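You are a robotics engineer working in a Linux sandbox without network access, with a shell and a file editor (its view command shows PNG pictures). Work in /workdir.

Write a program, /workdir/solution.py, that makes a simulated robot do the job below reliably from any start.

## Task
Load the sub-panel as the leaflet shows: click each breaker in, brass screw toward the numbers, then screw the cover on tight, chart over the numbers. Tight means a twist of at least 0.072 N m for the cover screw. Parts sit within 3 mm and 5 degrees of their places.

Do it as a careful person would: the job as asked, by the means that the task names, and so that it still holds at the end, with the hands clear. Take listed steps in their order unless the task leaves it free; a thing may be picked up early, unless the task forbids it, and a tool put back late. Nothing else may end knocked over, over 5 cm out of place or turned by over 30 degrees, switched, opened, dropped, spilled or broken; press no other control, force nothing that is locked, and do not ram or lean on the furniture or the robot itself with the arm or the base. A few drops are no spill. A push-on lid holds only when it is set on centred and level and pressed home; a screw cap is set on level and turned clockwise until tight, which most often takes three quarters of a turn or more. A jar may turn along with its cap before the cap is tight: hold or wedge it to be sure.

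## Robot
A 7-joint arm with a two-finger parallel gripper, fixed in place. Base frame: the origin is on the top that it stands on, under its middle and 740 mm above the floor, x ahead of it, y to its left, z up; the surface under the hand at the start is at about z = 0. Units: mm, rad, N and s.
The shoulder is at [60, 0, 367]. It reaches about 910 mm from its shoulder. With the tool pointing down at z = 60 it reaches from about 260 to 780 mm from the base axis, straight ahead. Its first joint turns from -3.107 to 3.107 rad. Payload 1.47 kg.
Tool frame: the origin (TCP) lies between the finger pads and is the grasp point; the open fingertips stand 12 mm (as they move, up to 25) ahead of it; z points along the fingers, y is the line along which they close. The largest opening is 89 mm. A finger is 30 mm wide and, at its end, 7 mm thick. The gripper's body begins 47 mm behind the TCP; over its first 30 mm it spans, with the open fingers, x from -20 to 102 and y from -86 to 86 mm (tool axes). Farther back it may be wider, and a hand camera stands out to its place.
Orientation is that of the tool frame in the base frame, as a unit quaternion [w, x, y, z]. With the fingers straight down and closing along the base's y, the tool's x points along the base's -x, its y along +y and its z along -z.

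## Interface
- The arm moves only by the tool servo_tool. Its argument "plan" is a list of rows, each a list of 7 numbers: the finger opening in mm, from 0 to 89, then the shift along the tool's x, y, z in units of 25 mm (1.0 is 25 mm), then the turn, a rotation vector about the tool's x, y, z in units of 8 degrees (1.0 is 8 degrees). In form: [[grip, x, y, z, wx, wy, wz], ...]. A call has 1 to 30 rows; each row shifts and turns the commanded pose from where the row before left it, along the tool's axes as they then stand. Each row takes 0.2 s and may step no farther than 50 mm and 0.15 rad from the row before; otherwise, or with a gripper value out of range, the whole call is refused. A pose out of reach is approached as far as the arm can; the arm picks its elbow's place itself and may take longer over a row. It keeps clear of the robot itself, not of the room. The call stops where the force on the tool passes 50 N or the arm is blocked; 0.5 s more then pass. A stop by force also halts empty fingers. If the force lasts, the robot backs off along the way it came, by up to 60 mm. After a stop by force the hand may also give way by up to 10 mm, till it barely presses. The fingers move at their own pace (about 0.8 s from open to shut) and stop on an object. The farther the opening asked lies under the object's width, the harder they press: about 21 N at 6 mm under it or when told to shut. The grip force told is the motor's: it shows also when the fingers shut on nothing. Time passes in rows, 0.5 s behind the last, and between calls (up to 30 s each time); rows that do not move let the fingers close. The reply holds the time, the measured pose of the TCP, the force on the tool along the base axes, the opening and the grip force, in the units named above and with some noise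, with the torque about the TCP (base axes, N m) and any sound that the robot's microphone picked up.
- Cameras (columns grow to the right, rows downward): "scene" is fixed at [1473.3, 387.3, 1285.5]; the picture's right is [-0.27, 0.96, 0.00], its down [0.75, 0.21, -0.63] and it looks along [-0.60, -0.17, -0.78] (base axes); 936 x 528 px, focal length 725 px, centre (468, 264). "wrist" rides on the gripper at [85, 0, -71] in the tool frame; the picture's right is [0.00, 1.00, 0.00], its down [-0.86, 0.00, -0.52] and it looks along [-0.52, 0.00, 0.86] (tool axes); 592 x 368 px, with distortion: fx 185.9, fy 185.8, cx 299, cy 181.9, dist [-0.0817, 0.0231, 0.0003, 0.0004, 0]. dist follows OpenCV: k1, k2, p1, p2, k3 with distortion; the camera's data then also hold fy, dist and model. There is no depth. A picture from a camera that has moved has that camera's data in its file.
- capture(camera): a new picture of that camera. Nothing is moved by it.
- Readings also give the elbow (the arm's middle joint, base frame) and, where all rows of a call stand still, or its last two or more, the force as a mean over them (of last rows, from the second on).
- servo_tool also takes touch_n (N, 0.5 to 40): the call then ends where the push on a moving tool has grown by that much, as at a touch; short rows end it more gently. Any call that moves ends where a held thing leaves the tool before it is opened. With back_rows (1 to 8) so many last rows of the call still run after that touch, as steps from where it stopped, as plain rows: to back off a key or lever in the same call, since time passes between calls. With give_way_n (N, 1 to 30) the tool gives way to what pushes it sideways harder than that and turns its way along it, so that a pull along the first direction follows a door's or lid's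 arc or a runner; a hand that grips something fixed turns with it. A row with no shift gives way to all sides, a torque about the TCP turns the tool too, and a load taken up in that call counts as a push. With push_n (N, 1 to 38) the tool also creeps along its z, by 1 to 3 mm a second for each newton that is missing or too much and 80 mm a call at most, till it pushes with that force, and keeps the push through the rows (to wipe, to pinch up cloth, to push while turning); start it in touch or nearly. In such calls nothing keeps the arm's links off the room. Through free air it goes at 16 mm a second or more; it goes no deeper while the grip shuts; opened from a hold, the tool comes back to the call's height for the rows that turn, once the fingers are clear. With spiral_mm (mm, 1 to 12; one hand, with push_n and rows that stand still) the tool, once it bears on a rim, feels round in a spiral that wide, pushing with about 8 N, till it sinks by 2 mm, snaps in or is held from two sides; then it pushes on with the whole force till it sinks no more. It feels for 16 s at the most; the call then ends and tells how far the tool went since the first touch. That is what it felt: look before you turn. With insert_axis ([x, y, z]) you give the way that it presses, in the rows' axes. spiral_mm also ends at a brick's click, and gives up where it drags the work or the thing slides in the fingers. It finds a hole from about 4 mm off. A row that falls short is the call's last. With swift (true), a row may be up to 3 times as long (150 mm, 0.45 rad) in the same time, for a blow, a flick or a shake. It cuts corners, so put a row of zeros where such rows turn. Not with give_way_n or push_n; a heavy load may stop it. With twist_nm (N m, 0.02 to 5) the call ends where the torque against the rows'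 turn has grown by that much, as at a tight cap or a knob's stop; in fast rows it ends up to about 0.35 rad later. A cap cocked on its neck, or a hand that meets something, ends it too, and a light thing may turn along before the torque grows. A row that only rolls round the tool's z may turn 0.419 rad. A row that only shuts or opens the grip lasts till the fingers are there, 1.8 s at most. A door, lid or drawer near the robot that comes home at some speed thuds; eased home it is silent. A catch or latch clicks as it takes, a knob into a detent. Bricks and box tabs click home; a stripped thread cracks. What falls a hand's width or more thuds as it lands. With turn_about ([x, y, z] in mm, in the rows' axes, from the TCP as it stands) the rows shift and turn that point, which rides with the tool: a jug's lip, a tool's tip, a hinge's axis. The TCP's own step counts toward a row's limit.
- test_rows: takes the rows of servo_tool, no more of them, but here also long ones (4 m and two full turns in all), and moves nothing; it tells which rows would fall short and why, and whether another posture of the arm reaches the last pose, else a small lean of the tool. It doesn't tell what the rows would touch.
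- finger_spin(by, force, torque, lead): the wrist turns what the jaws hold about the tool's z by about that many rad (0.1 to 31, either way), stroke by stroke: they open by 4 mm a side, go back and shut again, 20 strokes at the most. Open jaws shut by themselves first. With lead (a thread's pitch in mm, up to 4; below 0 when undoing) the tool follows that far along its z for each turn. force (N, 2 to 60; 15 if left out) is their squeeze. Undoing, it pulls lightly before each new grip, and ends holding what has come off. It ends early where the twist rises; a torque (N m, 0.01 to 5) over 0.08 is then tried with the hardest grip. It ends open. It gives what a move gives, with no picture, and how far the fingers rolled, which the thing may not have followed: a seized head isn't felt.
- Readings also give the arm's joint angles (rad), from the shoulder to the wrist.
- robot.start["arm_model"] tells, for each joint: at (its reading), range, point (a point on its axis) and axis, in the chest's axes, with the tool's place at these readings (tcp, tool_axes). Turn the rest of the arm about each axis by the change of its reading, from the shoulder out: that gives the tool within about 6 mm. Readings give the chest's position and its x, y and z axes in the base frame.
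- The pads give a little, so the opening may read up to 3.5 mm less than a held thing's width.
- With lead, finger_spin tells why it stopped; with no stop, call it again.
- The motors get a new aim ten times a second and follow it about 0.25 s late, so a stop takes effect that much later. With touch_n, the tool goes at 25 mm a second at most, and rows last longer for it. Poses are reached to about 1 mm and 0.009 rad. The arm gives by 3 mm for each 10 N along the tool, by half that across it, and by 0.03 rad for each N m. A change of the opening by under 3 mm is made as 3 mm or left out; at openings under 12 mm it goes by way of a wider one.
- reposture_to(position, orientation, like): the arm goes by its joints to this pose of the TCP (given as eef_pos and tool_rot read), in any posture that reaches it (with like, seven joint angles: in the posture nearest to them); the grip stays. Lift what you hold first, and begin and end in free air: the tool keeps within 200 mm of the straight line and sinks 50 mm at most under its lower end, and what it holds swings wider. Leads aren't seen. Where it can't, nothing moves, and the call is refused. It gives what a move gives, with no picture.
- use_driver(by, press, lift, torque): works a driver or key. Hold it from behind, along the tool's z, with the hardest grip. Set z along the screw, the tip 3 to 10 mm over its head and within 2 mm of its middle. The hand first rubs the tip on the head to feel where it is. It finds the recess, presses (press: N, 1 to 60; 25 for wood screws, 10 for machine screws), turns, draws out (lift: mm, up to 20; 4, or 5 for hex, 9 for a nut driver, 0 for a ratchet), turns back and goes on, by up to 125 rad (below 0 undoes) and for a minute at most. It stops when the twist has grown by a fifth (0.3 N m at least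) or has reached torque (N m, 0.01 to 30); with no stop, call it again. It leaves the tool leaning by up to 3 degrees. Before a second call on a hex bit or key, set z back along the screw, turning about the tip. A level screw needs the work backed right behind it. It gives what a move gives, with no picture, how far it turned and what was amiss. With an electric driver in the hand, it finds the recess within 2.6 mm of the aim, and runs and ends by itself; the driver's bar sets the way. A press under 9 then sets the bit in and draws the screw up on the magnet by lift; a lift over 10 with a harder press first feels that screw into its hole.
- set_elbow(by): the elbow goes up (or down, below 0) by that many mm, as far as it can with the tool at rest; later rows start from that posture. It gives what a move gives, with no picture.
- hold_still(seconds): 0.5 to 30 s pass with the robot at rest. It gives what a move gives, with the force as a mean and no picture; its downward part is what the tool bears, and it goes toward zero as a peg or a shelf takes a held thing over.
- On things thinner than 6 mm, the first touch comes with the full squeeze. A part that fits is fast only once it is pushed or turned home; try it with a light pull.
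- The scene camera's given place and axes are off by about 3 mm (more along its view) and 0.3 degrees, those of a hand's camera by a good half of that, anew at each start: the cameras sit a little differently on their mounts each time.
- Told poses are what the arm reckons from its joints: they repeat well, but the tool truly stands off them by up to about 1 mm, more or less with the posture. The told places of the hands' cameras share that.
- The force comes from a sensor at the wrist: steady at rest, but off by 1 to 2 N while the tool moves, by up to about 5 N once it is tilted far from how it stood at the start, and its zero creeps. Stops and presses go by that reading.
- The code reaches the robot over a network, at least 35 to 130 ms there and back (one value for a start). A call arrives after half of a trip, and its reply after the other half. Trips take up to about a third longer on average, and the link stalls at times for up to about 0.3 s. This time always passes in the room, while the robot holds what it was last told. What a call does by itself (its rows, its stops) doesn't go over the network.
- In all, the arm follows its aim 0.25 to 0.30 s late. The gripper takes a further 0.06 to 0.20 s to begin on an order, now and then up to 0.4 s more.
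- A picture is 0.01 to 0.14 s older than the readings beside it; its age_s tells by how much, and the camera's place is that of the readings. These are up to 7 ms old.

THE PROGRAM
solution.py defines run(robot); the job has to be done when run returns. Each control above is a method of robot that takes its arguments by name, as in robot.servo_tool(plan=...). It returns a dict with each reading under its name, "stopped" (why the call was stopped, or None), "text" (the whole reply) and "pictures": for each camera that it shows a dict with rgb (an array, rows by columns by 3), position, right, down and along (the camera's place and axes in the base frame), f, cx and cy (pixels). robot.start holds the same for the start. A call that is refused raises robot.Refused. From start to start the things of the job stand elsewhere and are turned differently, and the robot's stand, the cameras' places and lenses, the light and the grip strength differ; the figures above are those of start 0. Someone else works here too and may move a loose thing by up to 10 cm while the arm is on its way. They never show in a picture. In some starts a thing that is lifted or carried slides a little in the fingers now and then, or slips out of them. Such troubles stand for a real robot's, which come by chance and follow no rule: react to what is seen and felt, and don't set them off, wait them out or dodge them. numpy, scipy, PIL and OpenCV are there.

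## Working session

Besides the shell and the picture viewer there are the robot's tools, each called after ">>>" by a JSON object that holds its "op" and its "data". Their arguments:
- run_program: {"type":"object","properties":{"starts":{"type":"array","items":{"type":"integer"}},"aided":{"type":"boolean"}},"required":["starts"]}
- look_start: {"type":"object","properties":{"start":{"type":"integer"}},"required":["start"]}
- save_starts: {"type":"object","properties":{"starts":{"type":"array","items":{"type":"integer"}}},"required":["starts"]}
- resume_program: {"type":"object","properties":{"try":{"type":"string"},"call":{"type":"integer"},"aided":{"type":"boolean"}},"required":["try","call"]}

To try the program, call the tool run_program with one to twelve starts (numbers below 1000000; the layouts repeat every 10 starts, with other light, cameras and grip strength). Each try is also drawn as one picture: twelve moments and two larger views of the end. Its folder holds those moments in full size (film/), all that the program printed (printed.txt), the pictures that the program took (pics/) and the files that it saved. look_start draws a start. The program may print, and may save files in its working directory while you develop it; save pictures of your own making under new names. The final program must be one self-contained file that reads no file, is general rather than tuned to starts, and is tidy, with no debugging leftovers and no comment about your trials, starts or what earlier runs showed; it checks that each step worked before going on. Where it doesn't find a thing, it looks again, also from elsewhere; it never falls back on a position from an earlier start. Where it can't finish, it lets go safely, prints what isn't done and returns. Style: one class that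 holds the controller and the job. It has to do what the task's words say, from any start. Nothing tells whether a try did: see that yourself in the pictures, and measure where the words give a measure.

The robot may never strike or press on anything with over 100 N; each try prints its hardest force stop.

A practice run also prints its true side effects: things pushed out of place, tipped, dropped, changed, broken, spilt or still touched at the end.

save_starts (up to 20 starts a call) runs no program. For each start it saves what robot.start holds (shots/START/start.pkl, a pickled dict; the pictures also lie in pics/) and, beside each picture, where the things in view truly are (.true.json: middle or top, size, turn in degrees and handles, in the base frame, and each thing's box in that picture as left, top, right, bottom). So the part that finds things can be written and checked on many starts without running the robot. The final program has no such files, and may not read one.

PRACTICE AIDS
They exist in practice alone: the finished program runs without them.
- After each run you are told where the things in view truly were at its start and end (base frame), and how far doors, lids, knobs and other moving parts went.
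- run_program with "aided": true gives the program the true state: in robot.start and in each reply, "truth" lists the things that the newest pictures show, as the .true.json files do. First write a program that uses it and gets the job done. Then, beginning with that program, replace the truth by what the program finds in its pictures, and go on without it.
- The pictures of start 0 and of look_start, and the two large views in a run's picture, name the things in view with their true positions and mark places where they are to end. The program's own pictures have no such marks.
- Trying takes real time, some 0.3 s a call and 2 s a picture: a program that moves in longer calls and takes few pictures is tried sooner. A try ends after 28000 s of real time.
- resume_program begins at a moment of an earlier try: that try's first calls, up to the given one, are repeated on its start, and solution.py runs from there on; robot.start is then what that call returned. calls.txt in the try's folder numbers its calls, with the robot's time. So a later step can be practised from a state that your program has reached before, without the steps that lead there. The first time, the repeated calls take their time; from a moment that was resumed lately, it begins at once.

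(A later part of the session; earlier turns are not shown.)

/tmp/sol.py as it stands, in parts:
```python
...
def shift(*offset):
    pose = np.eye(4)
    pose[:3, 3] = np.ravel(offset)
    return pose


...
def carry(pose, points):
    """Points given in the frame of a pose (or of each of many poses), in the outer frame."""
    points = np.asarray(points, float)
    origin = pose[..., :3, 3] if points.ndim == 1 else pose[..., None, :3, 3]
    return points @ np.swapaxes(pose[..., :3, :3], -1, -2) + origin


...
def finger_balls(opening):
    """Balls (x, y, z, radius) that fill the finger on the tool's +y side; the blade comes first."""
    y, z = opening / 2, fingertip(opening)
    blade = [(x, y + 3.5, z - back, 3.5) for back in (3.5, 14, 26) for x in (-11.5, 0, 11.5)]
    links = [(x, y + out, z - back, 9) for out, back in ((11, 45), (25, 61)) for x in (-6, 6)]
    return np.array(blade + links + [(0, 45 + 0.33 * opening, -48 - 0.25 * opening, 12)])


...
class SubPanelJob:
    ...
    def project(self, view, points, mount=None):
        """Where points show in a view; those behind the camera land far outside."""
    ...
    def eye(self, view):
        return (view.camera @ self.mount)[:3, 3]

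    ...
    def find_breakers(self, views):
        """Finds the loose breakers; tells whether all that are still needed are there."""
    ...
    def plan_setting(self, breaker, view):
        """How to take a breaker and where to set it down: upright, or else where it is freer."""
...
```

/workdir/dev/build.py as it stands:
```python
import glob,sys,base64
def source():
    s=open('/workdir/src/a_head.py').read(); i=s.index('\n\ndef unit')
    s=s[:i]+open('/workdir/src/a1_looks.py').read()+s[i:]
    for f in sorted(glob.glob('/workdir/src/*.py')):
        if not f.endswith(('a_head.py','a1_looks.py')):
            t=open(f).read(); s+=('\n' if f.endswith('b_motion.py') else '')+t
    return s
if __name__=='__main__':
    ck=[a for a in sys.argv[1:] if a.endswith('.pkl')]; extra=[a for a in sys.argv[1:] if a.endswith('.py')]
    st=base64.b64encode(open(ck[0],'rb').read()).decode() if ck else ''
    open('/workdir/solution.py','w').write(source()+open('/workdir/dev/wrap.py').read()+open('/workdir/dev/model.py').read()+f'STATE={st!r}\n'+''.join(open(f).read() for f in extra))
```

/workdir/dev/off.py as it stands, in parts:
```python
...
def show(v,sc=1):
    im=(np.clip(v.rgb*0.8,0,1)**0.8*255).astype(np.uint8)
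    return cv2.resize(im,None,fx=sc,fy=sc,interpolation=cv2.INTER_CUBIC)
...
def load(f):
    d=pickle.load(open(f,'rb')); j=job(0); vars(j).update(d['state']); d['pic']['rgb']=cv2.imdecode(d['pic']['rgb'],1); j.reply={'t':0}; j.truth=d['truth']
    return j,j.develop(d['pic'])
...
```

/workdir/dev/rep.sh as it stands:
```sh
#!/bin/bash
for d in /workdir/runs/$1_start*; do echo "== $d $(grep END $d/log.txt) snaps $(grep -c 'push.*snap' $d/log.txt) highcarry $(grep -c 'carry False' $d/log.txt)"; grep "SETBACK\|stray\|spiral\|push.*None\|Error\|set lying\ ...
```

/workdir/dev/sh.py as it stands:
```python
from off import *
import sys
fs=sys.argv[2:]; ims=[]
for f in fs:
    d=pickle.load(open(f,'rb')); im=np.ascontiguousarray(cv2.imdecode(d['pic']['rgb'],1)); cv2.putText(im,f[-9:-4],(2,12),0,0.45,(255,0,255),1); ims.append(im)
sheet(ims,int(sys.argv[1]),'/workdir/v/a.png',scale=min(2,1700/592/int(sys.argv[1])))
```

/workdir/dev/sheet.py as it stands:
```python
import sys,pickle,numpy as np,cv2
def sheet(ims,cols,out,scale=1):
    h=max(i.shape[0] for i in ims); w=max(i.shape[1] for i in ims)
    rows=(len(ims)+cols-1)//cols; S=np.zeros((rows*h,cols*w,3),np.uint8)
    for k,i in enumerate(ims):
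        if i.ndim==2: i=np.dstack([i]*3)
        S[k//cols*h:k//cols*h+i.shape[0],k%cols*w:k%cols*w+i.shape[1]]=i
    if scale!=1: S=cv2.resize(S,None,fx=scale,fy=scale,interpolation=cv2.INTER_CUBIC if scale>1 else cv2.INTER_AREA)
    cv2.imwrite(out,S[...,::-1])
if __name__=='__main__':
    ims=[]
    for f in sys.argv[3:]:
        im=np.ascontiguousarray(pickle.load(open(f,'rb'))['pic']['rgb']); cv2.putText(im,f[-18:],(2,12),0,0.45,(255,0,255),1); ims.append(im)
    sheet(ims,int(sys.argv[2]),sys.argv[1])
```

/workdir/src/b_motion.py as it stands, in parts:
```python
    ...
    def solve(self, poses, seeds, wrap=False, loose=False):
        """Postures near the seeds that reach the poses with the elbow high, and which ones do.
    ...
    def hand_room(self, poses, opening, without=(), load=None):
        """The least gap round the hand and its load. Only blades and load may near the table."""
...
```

>>> {"op": "run_program", "data": {"starts": [32,35,38,39,31], "aided": true}}

```text
start 32: the program ran to its end; ended at 645 s after 425 calls; force stops 0; side effects: none; picture: runs/023_start32/film.png
truly, at the start (base frame, mm): grey sub-panel middle [534.0, -184.0, 33.0], turned 95.0 degrees; sub-panel cover middle [895.0, -140.0, 26.0], turned -66.0 degrees; twenty amp breaker middle [3.0, -406.0, 12.0], turned 94.0 degrees; ground fault breaker middle [131.0, -453.0, 12.0], turned -86.0 degrees; ground fault breaker middle [331.0, -164.0, 12.0], turned -37.0 degrees; fifteen amp breaker middle [201.0, -141.0, 37.0], turned 0.0 degrees; twenty amp breaker middle [196.0, -43.0, 12.0], turned 3.0 degrees; fifteen amp breaker middle [217.0, -337.0, 12.0], turned 174.0 degrees; ground fault breaker middle [211.0, -234.0, 12.0], turned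 177.0 degrees; fifteen amp breaker middle [331.0, -282.0, 12.0], turned 125.0 degrees; twenty amp breaker middle [107.0, -329.0, 37.0], turned 91.0 degrees; fifteen amp breaker middle [295.0, -401.0, 12.0], turned 2.0 degrees; leaflet middle [379.0, 129.0, 133.0], turned 0.0 degrees
truly, at the end (base frame, mm): grey sub-panel middle [534.0, -184.0, 33.0], turned 95.0 degrees; sub-panel cover middle [895.0, -140.0, 26.0], turned -66.0 degrees; twenty amp breaker middle [535.0, -197.0, 53.0], turned 95.0 degrees; ground fault breaker middle [540.0, -247.0, 53.0], turned 95.0 degrees; ground fault breaker middle [331.0, -164.0, 12.0], turned -37.0 degrees; fifteen amp breaker middle [538.0, -222.0, 53.0], turned 95.0 degrees; twenty amp breaker middle [196.0, -43.0, 12.0], turned 3.0 degrees; fifteen amp breaker middle [217.0, -337.0, 12.0], turned 174.0 degrees; ground fault breaker middle [542.0, -273.0, 53.0], turned 95.0 degrees; fifteen amp breaker middle [331.0, -282.0, 12.0], turned 125.0 degrees; twenty amp breaker middle [544.0, -298.0, 53.0], turned 95.0 degrees; fifteen amp breaker middle [533.0, -172.0, 53.0], turned 95.0 degrees; leaflet middle [379.0, 129.0, 133.0], turned 0.0 degrees; cross screwdriver middle [473.0, -404.0, 15.0], turned 7.0 degrees
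, without)
                             ~~~~~~~~~~^^^^^^^^^^^^^^^^^^^^^^^
  File "solution.py", line 562, in route
    raise Unreachable("no free way there")
<run_path>.Unreachable: no free way there

filled 6 calls 425

start 35: the program ran to its end; ended at 1108 s after 729 calls; force stops 0; side effects: none; picture: runs/023_start35/film.png
truly, at the start (base frame, mm): grey sub-panel middle [605.0, 18.0, 33.0], turned 45.0 degrees; sub-panel cover middle [749.0, 326.0, 29.0], turned -46.0 degrees; twenty amp breaker middle [352.0, -429.0, 12.0], turned -29.0 degrees; ground fault breaker middle [348.0, -80.0, 12.0], turned 35.0 degrees; ground fault breaker middle [523.0, -220.0, 12.0], turned -58.0 degrees; fifteen amp breaker middle [365.0, 57.0, 12.0], turned -159.0 degrees; twenty amp breaker middle [473.0, -348.0, 12.0], turned -48.0 degrees; fifteen amp breaker middle [281.0, -356.0, 12.0], turned 49.0 degrees; ground fault breaker middle [564.0, 250.0, 12.0], turned 46.0 degrees; fifteen amp breaker middle [489.0, 187.0, 12.0], turned 54.0 degrees; twenty amp breaker middle [429.0, -272.0, 12.0], turned 132.0 degrees; fifteen amp breaker middle [349.0, -241.0, 12.0], turned 121.0 degrees; cover screw middle [413.0, 87.0, 4.0], turned -174.0 degrees; cross screwdriver middle [682.0, -121.0, 15.0], turned 38.0 degrees; leaflet middle [318.0, 260.0, 133.0], turned 41.0 degrees
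truly, at the end (base frame, mm): grey sub-panel middle [605.0, 18.0, 33.0], turned 45.0 degrees; sub-panel cover middle [749.0, 326.0, 29.0], turned -46.0 degrees; twenty amp breaker middle [596.0, 9.0, 53.0], turned 45.0 degrees; ground fault breaker middle [542.0, -45.0, 53.0], turned 45.0 degrees; ground fault breaker middle [632.0, 45.0, 53.0], turned 45.0 degrees; fifteen amp breaker middle [686.0, 99.0, 53.0], turned 45.0 degrees; twenty amp breaker middle [524.0, -63.0, 53.0], turned 45.0 degrees; fifteen amp breaker middle [578.0, -9.0, 53.0], turned 45.0 degrees; ground fault breaker middle [560.0, -27.0, 53.0], turned 45.0 degrees; fifteen amp breaker middle [614.0, 27.0, 53.0], turned 45.0 degrees; twenty amp breaker middle [668.0, 81.0, 53.0], turned 45.0 degrees; fifteen amp breaker middle [650.0, 63.0, 53.0], turned 45.0 degrees; cover screw middle [413.0, 86.0, 3.0], turned -120.0 degrees; cross screwdriver middle [682.0, -121.0, 15.0], turned 38.0 degrees; leaflet middle [318.0, 260.0, 133.0], turned 41.0 degrees
filled 10 calls 729

start 38: the program ran to its end; ended at 791 s after 531 calls; force stops 0; side effects: none; picture: runs/023_start38/film.png
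truly, at the start (base frame, mm): grey sub-panel middle [614.0, 119.0, 33.0], turned -44.0 degrees; sub-panel cover middle [817.0, 369.0, 28.0], turned -69.0 degrees; twenty amp breaker middle [360.0, -431.0, 12.0], turned 105.0 degrees; ground fault breaker middle [576.0, -258.0, 12.0], turned -72.0 degrees; ground fault breaker middle [343.0, -240.0, 12.0], turned -86.0 degrees; fifteen amp breaker middle [292.0, -51.0, 37.0], turned 24.0 degrees; twenty amp breaker middle [447.0, -358.0, 12.0], turned 43.0 degrees; fifteen amp breaker middle [511.0, -253.0, 12.0], turned 107.0 degrees; ground fault breaker middle [248.0, -330.0, 12.0], turned -123.0 degrees; fifteen amp breaker middle [425.0, -138.0, 12.0], turned 16.0 degrees; twenty amp breaker middle [568.0, -82.0, 12.0], turned -42.0 degrees; fifteen amp breaker middle [474.0, 6.0, 12.0], turned 76.0 degrees; cover screw middle [345.0, 104.0, 4.0], turned -150.0 degrees; cover screw middle [532.0, -163.0, 3.0], turned 178.0 degrees; leaflet middle [291.0, 239.0, 133.0], turned 49.0 degrees; cross screwdriver middle [700.0, -100.0, 15.0], turned 41.0 degrees
truly, at the end (base frame, mm): grey sub-panel middle [615.0, 119.0, 33.0], turned -44.0 degrees; sub-panel cover middle [817.0, 369.0, 28.0], turned -69.0 degrees; twenty amp breaker middle [532.0, 198.0, 53.0], turned -44.0 degrees; ground fault breaker middle [642.0, 93.0, 53.0], turned -44.0 degrees; ground fault breaker middle [550.0, 180.0, 53.0], turned -44.0 degrees; fifteen amp breaker middle [587.0, 145.0, 53.0], turned -44.0 degrees; twenty amp breaker middle [605.0, 127.0, 53.0], turned -44.0 degrees; fifteen amp breaker middle [660.0, 75.0, 53.0], turned -44.0 degrees; ground fault breaker middle [569.0, 163.0, 53.0], turned -44.0 degrees;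 fifteen amp breaker middle [697.0, 40.0, 53.0], turned -44.0 degrees; twenty amp breaker middle [679.0, 57.0, 53.0], turned -44.0 degrees; fifteen amp breaker middle [624.0, 110.0, 53.0], turned -44.0 degrees; cover screw middle [532.0, -163.0, 3.0], turned 178.0 degrees; cross screwdriver middle [700.0, -100.0, 15.0], turned 41.0 degrees
filled 10 calls 531

start 39: the program ran to its end; ended at 978 s after 647 calls; force stops 0; side effects: none; picture: runs/023_start39/film.png
truly, at the start (base frame, mm): grey sub-panel middle [534.0, 88.0, 33.0], turned 45.0 degrees; sub-panel cover middle [795.0, 377.0, 26.0], turned 123.0 degrees; twenty amp breaker middle [278.0, -340.0, 12.0], turned -122.0 degrees; ground fault breaker middle [128.0, -190.0, 12.0], turned -123.0 degrees; ground fault breaker middle [518.0, -191.0, 12.0], turned 81.0 degrees; fifteen amp breaker middle [305.0, -200.0, 12.0], turned -133.0 degrees; twenty amp breaker middle [298.0, -41.0, 12.0], turned -81.0 degrees; fifteen amp breaker middle [339.0, 128.0, 12.0], turned -48.0 degrees; ground fault breaker middle [195.0, 42.0, 12.0], turned -98.0 degrees; fifteen amp breaker middle [452.0, 252.0, 12.0], turned 133.0 degrees; twenty amp breaker middle [431.0, -264.0, 12.0], turned 112.0 degrees; fifteen amp breaker middle [398.0, -104.0, 12.0], turned 147.0 degrees; cover screw middle [391.0, -201.0, 4.0], turned 32.0 degrees; cover screw middle [220.0, -209.0, 4.0], turned -87.0 degrees; cross screwdriver middle [659.0, -26.0, 15.0], turned 53.0 degrees
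truly, at the end (base frame, mm): grey sub-panel middle [534.0, 89.0, 33.0], turned 45.0 degrees; sub-panel cover middle [795.0, 377.0, 26.0], turned 123.0 degrees; twenty amp breaker middle [453.0, 8.0, 53.0], turned 45.0 degrees; ground fault breaker middle [489.0, 44.0, 53.0], turned 45.0 degrees; ground fault breaker middle [471.0, 26.0, 53.0], turned 45.0 degrees; fifteen amp breaker middle [507.0, 62.0, 53.0], turned 45.0 degrees; twenty amp breaker middle [597.0, 151.0, 53.0], turned 45.0 degrees; fifteen amp breaker middle [543.0, 97.0, 53.0], turned 45.0 degrees; ground fault breaker middle [561.0, 115.0, 53.0], turned 45.0 degrees; fifteen amp breaker middle [579.0, 133.0, 53.0], turned 45.0 degrees; twenty amp breaker middle [525.0, 80.0, 53.0], turned 45.0 degrees; fifteen amp breaker middle [615.0, 169.0, 53.0], turned 45.0 degrees; cross screwdriver middle [659.0, -26.0, 15.0], turned 53.0 degrees; leaflet middle [311.0, 388.0, 133.0], turned 42.0 degrees
filled 10 calls 647

start 31: the program ran to its end; ended at 1021 s after 663 calls; force stops 1, the hardest at 50 N; side effects: subpanel is still touched; picture: runs/023_start31/film.png
truly, at the start (base frame, mm): grey sub-panel middle [576.0, 122.0, 33.0], turned 45.0 degrees; sub-panel cover middle [741.0, 464.0, 29.0], turned 154.0 degrees; twenty amp breaker middle [301.0, -309.0, 12.0], turned 114.0 degrees; ground fault breaker middle [335.0, 136.0, 12.0], turned -14.0 degrees; ground fault breaker middle [459.0, -141.0, 12.0], turned -6.0 degrees; fifteen amp breaker middle [295.0, 29.0, 12.0], turned -134.0 degrees; twenty amp breaker middle [294.0, -142.0, 12.0], turned -121.0 degrees; fifteen amp breaker middle [501.0, -211.0, 12.0], turned -21.0 degrees; ground fault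 breaker middle [379.0, -45.0, 12.0], turned 98.0 degrees; fifteen amp breaker middle [407.0, 221.0, 12.0], turned -42.0 degrees; twenty amp breaker middle [434.0, -279.0, 12.0], turned 157.0 degrees; fifteen amp breaker middle [207.0, -191.0, 12.0], turned -160.0 degrees; cover screw middle [260.0, -248.0, 4.0], turned -46.0 degrees; cross screwdriver middle [661.0, -36.0, 15.0], turned 42.0 degrees
truly, at the end (base frame, mm): grey sub-panel middle [580.0, 132.0, 33.0], turned 43.0 degrees; sub-panel cover middle [741.0, 464.0, 29.0], turned 154.0 degrees; twenty amp breaker middle [497.0, 53.0, 53.0], turned 43.0 degrees; ground fault breaker middle [608.0, 158.0, 53.0], turned 43.0 degrees; ground fault breaker middle [534.0, 88.0, 53.0], turned 43.0 degrees; fifteen amp breaker middle [295.0, 29.0, 12.0], turned -134.0 degrees; twenty amp breaker middle [571.0, 123.0, 53.0], turned 43.0 degrees; fifteen amp breaker middle [552.0, 105.0, 53.0], turned 43.0 degrees; ground fault breaker middle [516.0, 70.0, 53.0], turned 43.0 degrees; fifteen amp breaker middle [387.0, 149.0, 37.0], turned 48.0 degrees; twenty amp breaker middle [434.0, -279.0, 12.0], turned 157.0 degrees; fifteen amp breaker middle [589.0, 140.0, 53.0], turned 43.0 degrees; cover screw middle [227.0, 121.0, 4.0], turned 38.0 degrees; leaflet middle [278.0, 366.0, 133.0], turned 42.0 degrees; cross screwdriver middle [661.0, -36.0, 15.0], turned 42.0 degrees
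~~~~~~~~~^^^^^^^^^^^^^^^^^^^^^^^^^^^^^^^^^^^^^^^^^^^^^^^^^^^^^^^^
  File "solution.py", line 1051, in take
    raise Setback("the fingers met something")
<run_path>.Setback: the fingers met something

filled 7 calls 662
```

```bash
cd /workdir/dev; ./rep.sh 023 130 12
```

```text
== /workdir/runs/023_start31 662 t1021 END 525.57 124.41 snaps 7 highcarry 1
115 t180 SETBACK the arm was stopped: the force on the tool passed its limit at 50 N (the readings are from after the stop); the c
138 t206 breakers 9 of 9
194 t306 SETBACK the arm was stopped: stopped in row 2: the held thing left the tool; the commanded pose is now the measured one
216 t329 breakers 8 of 8
352 t541 SETBACK the arm was stopped: stopped in row 2: the held thing left the tool; the commanded pose is now the measured one
373 t565 breakers 5 of 5
521 t796 SETBACK the arm was stopped: the held thing left the tool; the commanded pose is now the measured one
543 t821 breakers 3 of 3
549 t840 SETBACK the fingers met something
571 t865 breakers 3 of 3
577 t882 SETBACK the fingers met something
599 t908 breakers 3 of 3
== /workdir/runs/023_start32 425 t645 END 370.17 91.8 snaps 6 highcarry 0
300 t442 SETBACK no free way there
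321 t467 breakers 4 of 4
325 t484 SETBACK no free way there
346 t507 breakers 4 of 4
350 t524 SETBACK no free way there
371 t548 breakers 4 of 4
375 t565 SETBACK no free way there
396 t589 breakers 4 of 4
400 t606 SETBACK no free way there
421 t629 breakers 4 of 4
425 t645 SETBACK no free way there
== /workdir/runs/023_start35 729 t1108 END 581.56 141.51 snaps 10 highcarry 0
42 t68 SETBACK the fingers met something
64 t92 breakers 10 of 10
75 t122 SETBACK the arm was stopped: stopped in row 18: the held thing left the tool; the commanded pose is now the measured one
96 t146 breakers 10 of 10
124 t196 SETBACK a breaker is not where it was
145 t218 stray head red 1.0 [ 343. -366.   43.]
157 t247 stray red [4216.7  4200.91 4190.77]
166 t265 stray head red 1.0 [ 343. -366.   43.]
179 t296 stray red [3610.36 3588.42 3545.05]
179 t296 breakers 9 of 10
200 t334 SETBACK a breaker is not where it was
221 t358 stray head red 1.0 [ 382. -240.   43.]
== /workdir/runs/023_start38 531 t791 END 412.84 64.12 snaps 10 highcarry 0
275 t419 SETBACK the arm was stopped: the held thing left the tool; the commanded pose is now the measured one
297 t441 breakers 5 of 5
325 t492 set lying 90.0 46.5 [ 376.41 -332.65]
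== /workdir/runs/023_start39 647 t978 END 498.68 82.26 snaps 10 highcarry 1
117 t198 set lying 110.0 75 [ 213.77 -329.59]
348 t530 set lying 90.0 46.5 [ 321.71 -165.16]
349 t532 SETBACK no free way there
369 t554 breakers 4 of 4
372 t570 set lying 90.0 46.5 [385.94 158.84]
373 t571 SETBACK no free way there
395 t596 breakers 4 of 4
399 t612 set lying 90.0 46.5 [286.26 194.72]
471 t715 set lying 90.0 42 [332.82 241.84]
586 t884 set lying 90.0 46.5 [ 323.05 -106.37]
```

```bash
cd /workdir/runs; sed -n '/^9[0-9] t/,/^115 t/p' 023_start31/log.txt | cut -c1-130; grep "^1\(1[0-6]\) " 023_start31/trace.txt | cut -c1-220; sed -n '/^50[0-9] t/,/^577 t/p' 023_start31/log.txt | cut -c1-130;  grep "^54[5-9] " 023_start31/trace.txt | cut -c1-220; echo; sed -n '/^3[0-9] t/,/^3[0-9][0-9] t/p' 023_start35/log.txt | grep -v "again\|panel\|held \|touch" | cut -c1-130; cd ../dev; ls ../runs/023_start31/v05[45]*;  python3 sh.py 3 ../runs/023_start31/v054[5-9].pkl ../runs/023_start31/v010*.pkl ../runs/023_start35/v003[5-9].pkl ../runs/023_start35/v012[34].pkl ../runs/023_start35/v015[47].pkl ../runs/023_start32/v0{299,300}.pkl 2>&1 | tail -1
```

```text
97 t153 carry True 20.0 41 0.0 0.02 108.82
108 t165 held 0.95 [-0.52  0.03 -0.19] [ 0.02  0.53 -0.06]
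115 t180 SETBACK the arm was stopped: the force on the tool passed its limit at 50 N (the readings are from after the stop); the c
110 servo_tool {'plan': (2, [-12.9, -0.0, 7.7], 0.0), 'touch_n': 4} t=166.9 eef_pos=[370.4, -185.5, 83.4] ft_force=[0.0, 0.0, -0.5] torque=[0.09, 0.05, -0.01] opening=41.9
111 servo_tool {'plan': (10, [-12.9, -0.0, 7.7], 0.0), 'touch_n': 2.5} t=169.2 eef_pos=[370.4, -185.8, 73.2] ft_force=[0.0, 0.0, 0.8] torque=[0.02, 0.04, 0.02] opening=41.9 stopped=stopped in row 8: the force on the tool
112 servo_tool {'plan': (1, [0.0, 0.0, 0.0], 56.0)} t=170.6 eef_pos=[370.4, -185.8, 73.2] ft_force=[-0.2, -0.1, 0.4] torque=[0.07, 0.01, 0.01] opening=56.3
113 servo_tool {'plan': (4, [-0.0, 0.0, -45.0], 56.0)} t=173.3 eef_pos=[350.9, -152.1, 96.3] ft_force=[0.1, -0.1, 0.2] torque=[0.05, 0.03, -0.01] opening=56.3
114 servo_tool {'plan': (4, [111.8, -0.3, -66.3], 56.0)} t=177.3 eef_pos=[351.5, -152.0, 226.3] ft_force=[0.2, -0.2, 0.1] torque=[0.03, 0.02, -0.03] opening=56.3
115 reposture_to {} t=179.5 eef_pos=[426.1, -6.0, 74.5] ft_force=[0.0, -0.7, 0.1] torque=[0.05, -0.01, 0.01] opening=48.1 stopped=the force on the tool passed its limit at 50 N (the readings are from after the stop); the
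116 hold_still {'seconds': 0.5} t=180.6 eef_pos=[425.5, -7.3, 74.5] ft_force=[-0.3, 0.1, 0.3] torque=[0.03, -0.01, 0.01] opening=43.2
501 t764 carry True 20.0 57 0.0 0.56 114.03
505 t773 held 0.82 [ 0.15 -0.53  0.55] [-0.37  0.09  0.24]
513 t786 inspect blue upright 0.97 1.99 [-0.12  0.13  0.  ]
518 t793 carry True 20.0 28 1.0 0.23 187.29
521 t796 SETBACK the arm was stopped: the held thing left the tool; the commanded pose is now the measured one
543 t821 again 0.91 [0.35 0.63 0.  ]
543 t821 again 0.82 [-0.15  0.48  0.73]
543 t821 breakers 3 of 3
546 t833 inspect blue upright 0.99 2.0 [ 1.37  1.22 -0.  ]
549 t840 SETBACK the fingers met something
571 t865 again 0.91 [0.17 0.66 0.  ]
571 t865 again 0.81 [ 0.17 -0.22 -0.45]
571 t865 breakers 3 of 3
574 t875 inspect blue upright 0.81 1.26 [0.76 0.33 0.  ]
577 t882 SETBACK the fingers met something
545 hold_still {'seconds': 0.5} t=833.4 eef_pos=[386.0, 91.8, 126.7] ft_force=[-0.1, 0.2, 0.0] torque=[-0.05, -0.02, 0.0] opening=88.7
546 capture {'camera': 'wrist'}
547 servo_tool {'plan': (1, [0.0, 0.0, 0.0], 56.0)} t=834.9 eef_pos=[386.0, 91.7, 126.6] ft_force=[0.0, 0.2, 0.1] torque=[-0.05, -0.01, -0.01] opening=55.6
548 reposture_to {} t=837.7 eef_pos=[390.4, 152.3, 117.4] ft_force=[0.3, -0.2, 0.2] torque=[0.01, 0.02, 0.0] opening=55.6
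549 servo_tool {'plan': (4, [0.0, 0.0, 45.0], 56.0), 'touch_n': 5} t=840.1 eef_pos=[389.8, 151.6, 79.7] ft_force=[-0.9, 0.0, 1.5] torque=[-0.08, -0.06, -0.02] opening=55.6 stopped=stopped in row 4: the force on the tool 

34 t45 CHECKPOINT 34 filled 0
38 t60 inspect blue lying 0.94 0.03 [-1.08 -0.07  0.  ]
38 t60 inspect red lying 0.9 0.09 [-1.26  0.18  0.  ]
38 t60 set upright 50.0 42 [ 394.84 -350.48]
42 t68 SETBACK the fingers met something
64 t92 breakers 10 of 10
68 t107 inspect blue lying 0.73 0.3 [-0.89 -0.43  0.  ]
68 t107 inspect red lying 0.88 0.04 [-0.99  0.37  0.  ]
68 t107 set upright 50.0 42 [ 377.39 -352.78]
73 t116 carry True 20.0 65 0.0 0.57 119.19
96 t146 breakers 10 of 10
99 t161 inspect red lying 0.94 0.27 [-0.75  0.38  0.  ]
99 t161 set upright 60.0 42 [ 375.02 -330.11]
105 t173 carry True 30.0 41 0.0 0.0 123.32
124 t196 inspect red upright 0.96 1.91 [ 0.22 -1.76  0.  ]
124 t196 inspect red lying 0.86 0.16 [-0.14 -0.51  0.  ]
124 t196 inspect blue lying 0.86 0.03 [-0.47 -0.44  0.  ]
124 t196 inspect red lying 0.23 0.0 [-2.67 -0.88  0.  ]
124 t196 SETBACK a breaker is not where it was
145 t218 stray head red 1.0 [ 343. -366.   43.]
157 t247 stray red [4216.7  4200.91 4190.77]
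166 t265 stray head red 1.0 [ 343. -366.   43.]
179 t296 stray red [3610.36 3588.42 3545.05]
179 t296 breakers 9 of 10
182 t306 set upright 60.0 42 [ 266.99 -246.98]
187 t315 carry True 20.0 20 11.0 0.44 124.51
200 t334 inspect blue lying 0.0 0.2 [ 6.1 -3.   0. ]
200 t334 SETBACK a breaker is not where it was
221 t358 stray head red 1.0 [ 382. -240.   43.]
233 t386 stray red [4636.78 4626.56 4585.89]
233 t386 breakers 10 of 10
236 t395 inspect red upright 0.89 1.74 [-0.85 -1.52  0.  ]
236 t395 inspect blue lying 0.85 0.44 [-0.36 -0.81  0.  ]
236 t395 inspect red lying 0.76 0.0 [-0.03 -0.22  0.  ]
236 t395 set upright 35.0 75 [ 381.79 -328.8 ]
241 t405 carry True 20.0 65 0.0 0.49 68.89
254 t426 inspect blue lying 0.89 0.19 [-0.69 -0.49  0.  ]
254 t426 inspect red lying 0.78 0.43 [ 0.23 -0.17  0.  ]
254 t426 inspect red upright 0.99 1.97 [3.19 5.02 0.  ]
263 t437 carry True 20.0 28 0.0 0.43 178.0
276 t456 push [-0.81 -0.7   0.09] [-11.4   3.2  26.7] snap
279 t460 CHECKPOINT 279 filled 1
282 t463 inspect yellow lying 0.94 0.01 [-1.28 -0.62  0.  ]
282 t463 set upright 50.0 42 [ 450.86 -117.67]
290 t475 carry True 20.0 54 0.0 0.73 103.84
302 t493 inspect yellow upright 0.96 1.43 [1.46 0.33 0.  ]
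../runs/023_start31/v0540.pkl
../runs/023_start31/v0543.pkl
../runs/023_start31/v0546.pkl
../runs/023_start31/v0556.pkl
../runs/023_start31/v0559.pkl
FileNotFoundError: [Errno 2] No such file or directory: '../runs/023_start32/v0300.pkl'
```

```bash
cd /workdir/dev; ls ../runs/023_start32/v029*; python3 sh.py 3 ../runs/023_start31/v0546.pkl ../runs/023_start31/v0574.pkl ../runs/023_start35/v0038.pkl ../runs/023_start35/v0124.pkl ../runs/023_start35/v015[47].pkl ../runs/023_start35/v0200.pkl ../runs/023_start35/v0233.pkl $(ls ../runs/023_start32/v029* | tail -1); grep "^4[0-2] \|^11[0-9] \|^12[0-1] \|^18[7-9] \|^19[0-8] " ../runs/023_start35/trace.txt | cut -c1-200 | sed 's/torque=[^]]*]//'
```

```text
../runs/023_start32/v0299.pkl
40 reposture_to {} t=65.9 eef_pos=[292.3, -395.7, 103.6] ft_force=[-0.3, 0.9, 0.4]  opening=55.9
41 servo_tool {'plan': (1, [-25.7, 0.0, 30.6], 56.0)} t=66.7 eef_pos=[292.5, -396.1, 63.9] ft_force=[-0.3, 0.9, 0.7]  opening=55.9
42 servo_tool {'plan': (4, [-0.0, 0.0, 45.0], 56.0), 'touch_n': 5} t=68.4 eef_pos=[303.7, -402.1, 50.7] ft_force=[-0.1, 1.4, 2.7]  opening=55.9 stopped=stopped in row 3: th
110 reposture_to {} t=178.6 eef_pos=[437.6, -216.9, 116.2] ft_force=[-0.1, 0.3, -0.8]  opening=42.2
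111 reposture_to {} t=179.5 eef_pos=[432.7, -221.3, 119.8] ft_force=[-0.2, 0.5, -0.7]  opening=42.2
112 reposture_to {} t=180.3 eef_pos=[427.2, -228.9, 112.7] ft_force=[-0.3, 0.8, -0.5]  opening=42.2
113 reposture_to {} t=181.6 eef_pos=[393.7, -289.7, 124.0] ft_force=[-0.9, 1.5, 0.0]  opening=42.2
114 reposture_to {} t=182.7 eef_pos=[367.2, -345.2, 97.6] ft_force=[-0.4, 2.1, 0.3]  opening=42.2
115 hold_still {'seconds': 0.5} t=183.7 eef_pos=[366.8, -345.0, 97.8] ft_force=[-0.6, 1.8, 0.1]  opening=42.2
116 capture {'camera': 'wrist'}
117 servo_tool {'plan': (1, [0.2, -0.3, -1.6], 0.0)} t=184.6 eef_pos=[366.8, -347.0, 98.7] ft_force=[-0.4, 2.2, -0.1]  opening=42.2
118 servo_tool {'plan': (2, [12.9, 0.1, 7.6], 0.0), 'touch_n': 4} t=185.8 eef_pos=[366.3, -347.0, 83.5] ft_force=[-0.8, 2.0, 0.2]  opening=42.2
119 servo_tool {'plan': (10, [12.9, 0.1, 7.6], 0.0), 'touch_n': 2.5} t=188.0 eef_pos=[366.7, -347.3, 74.5] ft_force=[-0.9, 2.0, 1.8]  opening=42.2 stopped=stopped in row 8: 
120 servo_tool {'plan': (1, [0.0, 0.0, 0.0], 56.0)} t=189.2 eef_pos=[366.7, -346.4, 74.6] ft_force=[-0.7, 1.8, 0.9]  opening=56.2
121 servo_tool {'plan': (3, [-0.0, -0.0, -45.0], 56.0)} t=190.4 eef_pos=[346.6, -380.1, 97.3] ft_force=[-0.7, 2.0, 0.9]  opening=56.2
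187 servo_tool {'plan': (1, [0.0, 0.0, 0.0], 0.0)} t=314.9 eef_pos=[327.5, -368.7, 58.1] ft_force=[-0.4, 0.3, 0.6]  opening=42.6
188 servo_tool {'plan': (2, [-0.3, -0.8, -20.0], 0.0)} t=316.1 eef_pos=[327.1, -369.3, 77.6] ft_force=[-0.3, 0.3, -0.8]  opening=42.6
189 servo_tool {'plan': (19, [-14.6, -3.7, -81.9], 0.0)} t=320.5 eef_pos=[252.7, -255.8, 108.9] ft_force=[-0.8, 2.0, 0.5]  opening=42.6
190 servo_tool {'plan': (1, [9.5, 0.0, 5.5], 0.0)} t=321.3 eef_pos=[252.6, -255.4, 97.7] ft_force=[-0.9, 2.1, 0.6]  opening=42.6
191 hold_still {'seconds': 0.5} t=322.3 eef_pos=[252.7, -255.4, 97.2] ft_force=[-0.9, 2.1, 0.7]  opening=42.6
192 capture {'camera': 'wrist'}
193 servo_tool {'plan': (1, [-0.2, -0.1, -0.5], 0.0)} t=323.2 eef_pos=[253.0, -256.1, 98.0] ft_force=[-1.0, 2.1, 0.8]  opening=42.6
194 servo_tool {'plan': (2, [13.0, 0.1, 7.5], 0.0), 'touch_n': 4} t=324.4 eef_pos=[252.9, -255.5, 82.9] ft_force=[-0.9, 2.2, 0.7]  opening=42.6
195 servo_tool {'plan': (10, [13.0, 0.1, 7.5], 0.0), 'touch_n': 2.5} t=326.2 eef_pos=[252.9, -256.0, 76.1] ft_force=[-0.8, 2.1, 1.8]  opening=42.6 stopped=stopped in row 6: 
196 servo_tool {'plan': (1, [0.0, 0.0, 0.0], 56.0)} t=327.2 eef_pos=[252.8, -255.9, 76.1] ft_force=[-0.7, 2.1, 1.6]  opening=55.5
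197 servo_tool {'plan': (3, [-0.0, 0.0, -45.0], 56.0)} t=328.4 eef_pos=[218.1, -275.5, 98.7] ft_force=[-0.6, 2.1, 1.6]  opening=55.5
198 reposture_to {} t=332.5 eef_pos=[218.1, -274.5, 126.1] ft_force=[-0.2, 0.9, 0.7]  opening=55.5
```

View /workdir/v/a.png

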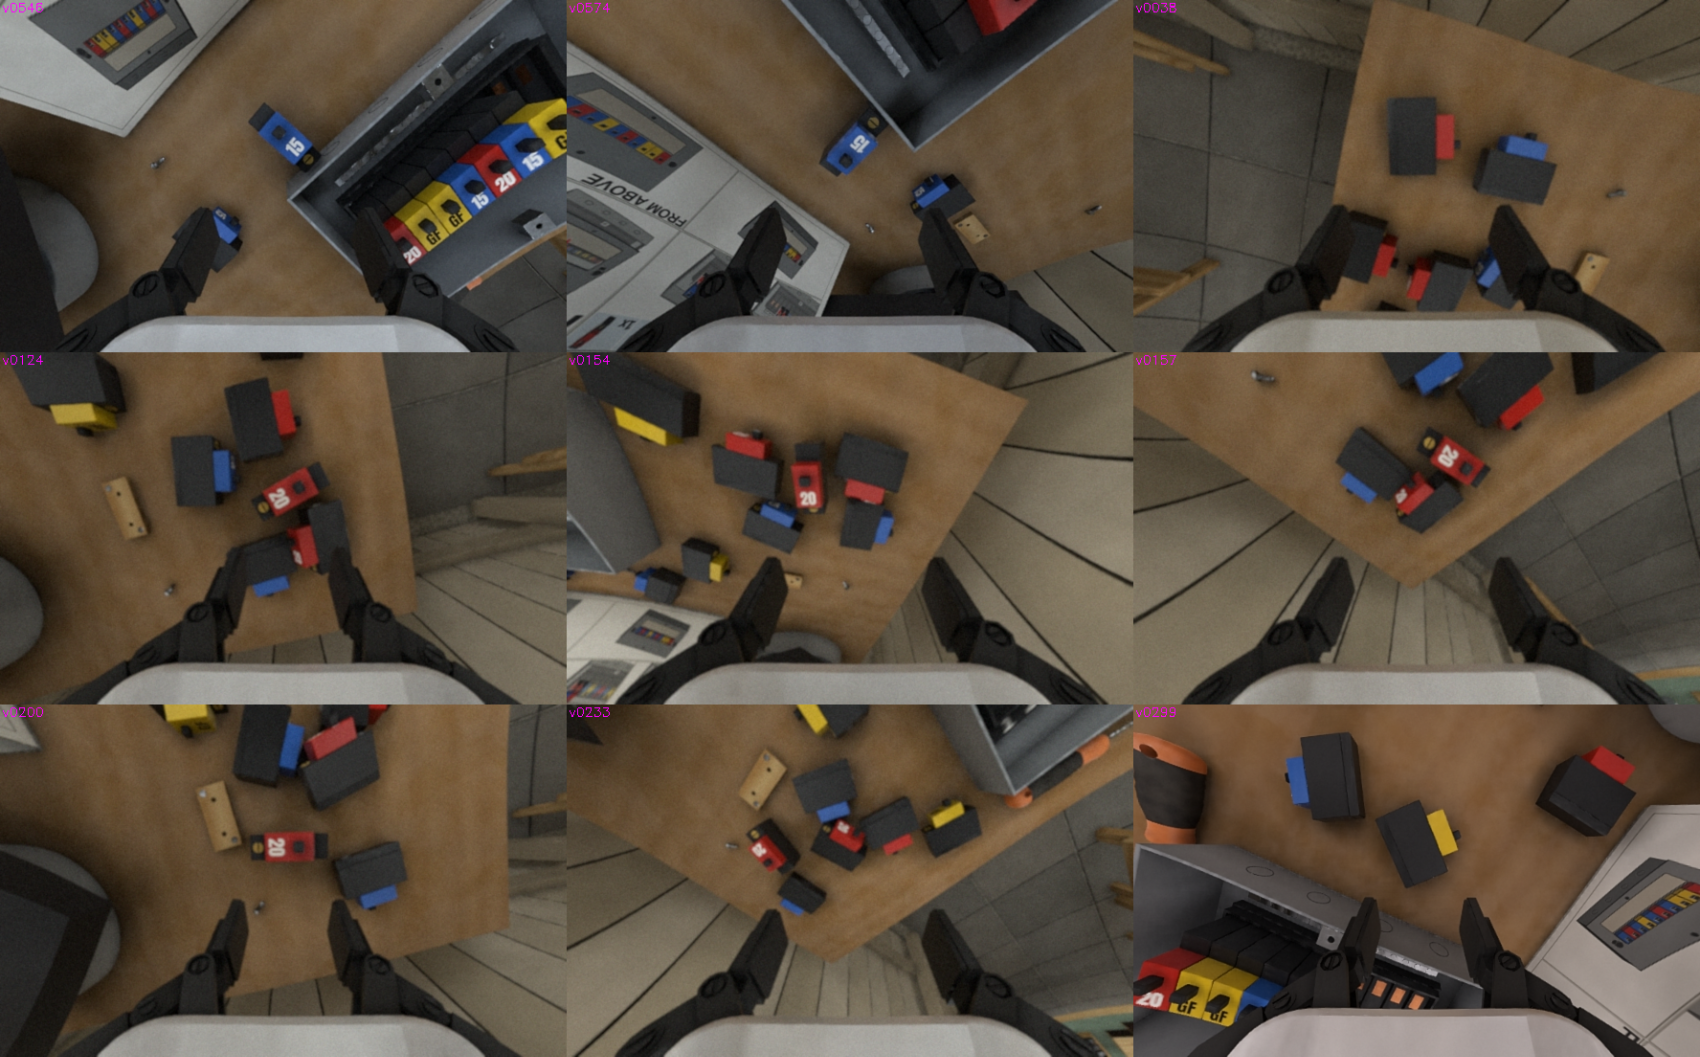

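```bash
cd /workdir/dev; cat > t16.py <<'E'
from off import *
R='/workdir/runs/023_start35/'
fs=sorted(glob.glob(R+'v*.pkl'))
L=[load(f) for f in fs if 124<int(f[-8:-4])<=145]; j=L[-1][0]; V=[v for _,v in L]
o=j.fit_breaker
def fb(views,g,**k):
    a=o(views,g,**k); 
    if g.colour=='red' and a>.2: print(g.colour,g.rest,carry(g.pose,36.5*Z),round(a,2))
    return a
j.fit_breaker=fb
print(j.find_breakers(V),[(b.colour[0],b.rest[0],carry(b.pose,36.5*Z).round()[:2]) for b in j.breakers])
print([(t['name'][:4],t['centre'],t['tilt']) for t in L[1][0].truth if 'breaker' in t['name']])
# start 32
j,v=load('/workdir/runs/023_start32/v0299.pkl'); b=min(j.breakers,key=lambda b:np.linalg.norm(j.project(v,carry(b.pose,32*Z))-[299,150]))
g,q,rest,pl=j.plan_setting(b,v); j.grip=g.opening; goal=b.pose@g.pose@shift(-45*Z); print(j.joints,q,goal,g.width)
raised=np.array([shift(Z*r)@goal for r in (0,40,80,130,190,260,340)]); print(j.solve(raised,np.tile(q,(7,1))),j.hand_room(raised,j.grip))
j,v=load('/workdir/runs/023_start31/v0546.pkl'); im=show(v,4)
for sgn in (1,-1):
  for bl in finger_balls(j.opening):
    p=carry(v.tool,bl[:3]*[1,sgn,1]); c=j.project(v,p); r=bl[3]*186/np.linalg.norm(p-j.eye(v))
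    if sgn==1: cv2.circle(im,tuple(np.int32((c+.5)*4)),int(r*4),(0,255,0),1)
im=(np.clip(im/255.,0,1)**0.55*255).astype(np.uint8)
sheet([im[760:1400,380:2000]],1,'/workdir/v/a.png')
E
python3 t16.py
```

```text
red lying [ 429.88 -271.93   12.2 ] 0.75
red lying [ 346.16 -390.35   12.2 ] 0.32
red lying [ 338.72 -396.39   12.2 ] 0.24
red lying [ 429.89 -271.93   12.2 ] 0.74
red lying [ 421.2  -280.08   12.2 ] 0.37
red lying [ 354.31 -373.26   12.2 ] 0.32
red lying [ 310.4  -367.63   12.2 ] 0.23
red lying [ 320.32 -364.06   12.2 ] 0.22
red upright [ 379.93 -342.91   36.5 ] 0.26
red on end [ 350.74 -385.81   37.5 ] 0.23
red on end [ 376.39 -362.06   37.5 ] 0.33
red on end [ 380.24 -355.07   37.5 ] 0.35
red on end [ 403.19 -349.     37.5 ] 0.25
red on end [ 342.7  -391.58   37.5 ] 0.22
red on end [ 316.92 -368.41   37.5 ] 0.22
red on end [ 336.01 -350.97   37.5 ] 0.21
red on end [ 395.3 -313.8   37.5] 0.25
False [('y', 'l', array([348., -80.])), ('b', 'l', array([489., 187.])), ('y', 'l', array([564., 251.])), ('y', 'l', array([ 523., -219.])), ('b', 'l', array([ 349., -241.])), ('b', 'l', array([366.,  58.])), ('b', 'l', array([ 281., -355.])), ('r', 'l', array([ 430., -272.]))]
[('twen', [345.0, -385.0, 25.0], 65), ('grou', [348.0, -80.0, 12.0], 90), ('grou', [523.0, -220.0, 12.0], 90), ('fift', [365.0, 57.0, 12.0], 90), ('twen', [376.0, -332.0, 37.0], 0), ('fift', [280.0, -355.0, 12.0], 90), ('grou', [564.0, 250.0, 12.0], 90), ('fift', [489.0, 187.0, 12.0], 90), ('twen', [429.0, -272.0, 12.0], 90), ('fift', [349.0, -241.0, 12.0], 90)]
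[-0.24  0.25 -0.06  2.45 -0.36  0.72  2.63] [-0.5   0.12  0.    2.91 -2.95  0.41 -0.04] [[  -0.69    0.61    0.4   285.  ]
 [   0.52    0.8    -0.3  -129.21]
 [  -0.5     0.     -0.87   68.28]
 [   0.      0.      0.      1.  ]] 42
(array([[-0.5 ,  0.12,  0.  ,  2.91, -2.95,  0.41, -0.04],
       [-0.54, -0.09, -0.  ,  2.94, -2.89,  0.23, -0.15],
       [-0.63, -0.29,  0.  ,  2.94, -2.74,  0.03, -0.37],
       [-0.76, -0.4 ,  0.23,  2.84, -2.95, -0.2 , -0.06],
       [-0.8 , -0.4 ,  0.21,  2.66, -2.95, -0.43, -0.1 ],
       [-0.86, -0.4 ,  0.21,  2.43, -2.95, -0.71, -0.13],
       [-0.92, -0.4 ,  0.23,  2.16, -2.95, -1.  , -0.13]]), array([ True,  True,  True, False, False, False, False])) [18.7  18.7  18.7  18.7  36.28 51.95 53.18]
```

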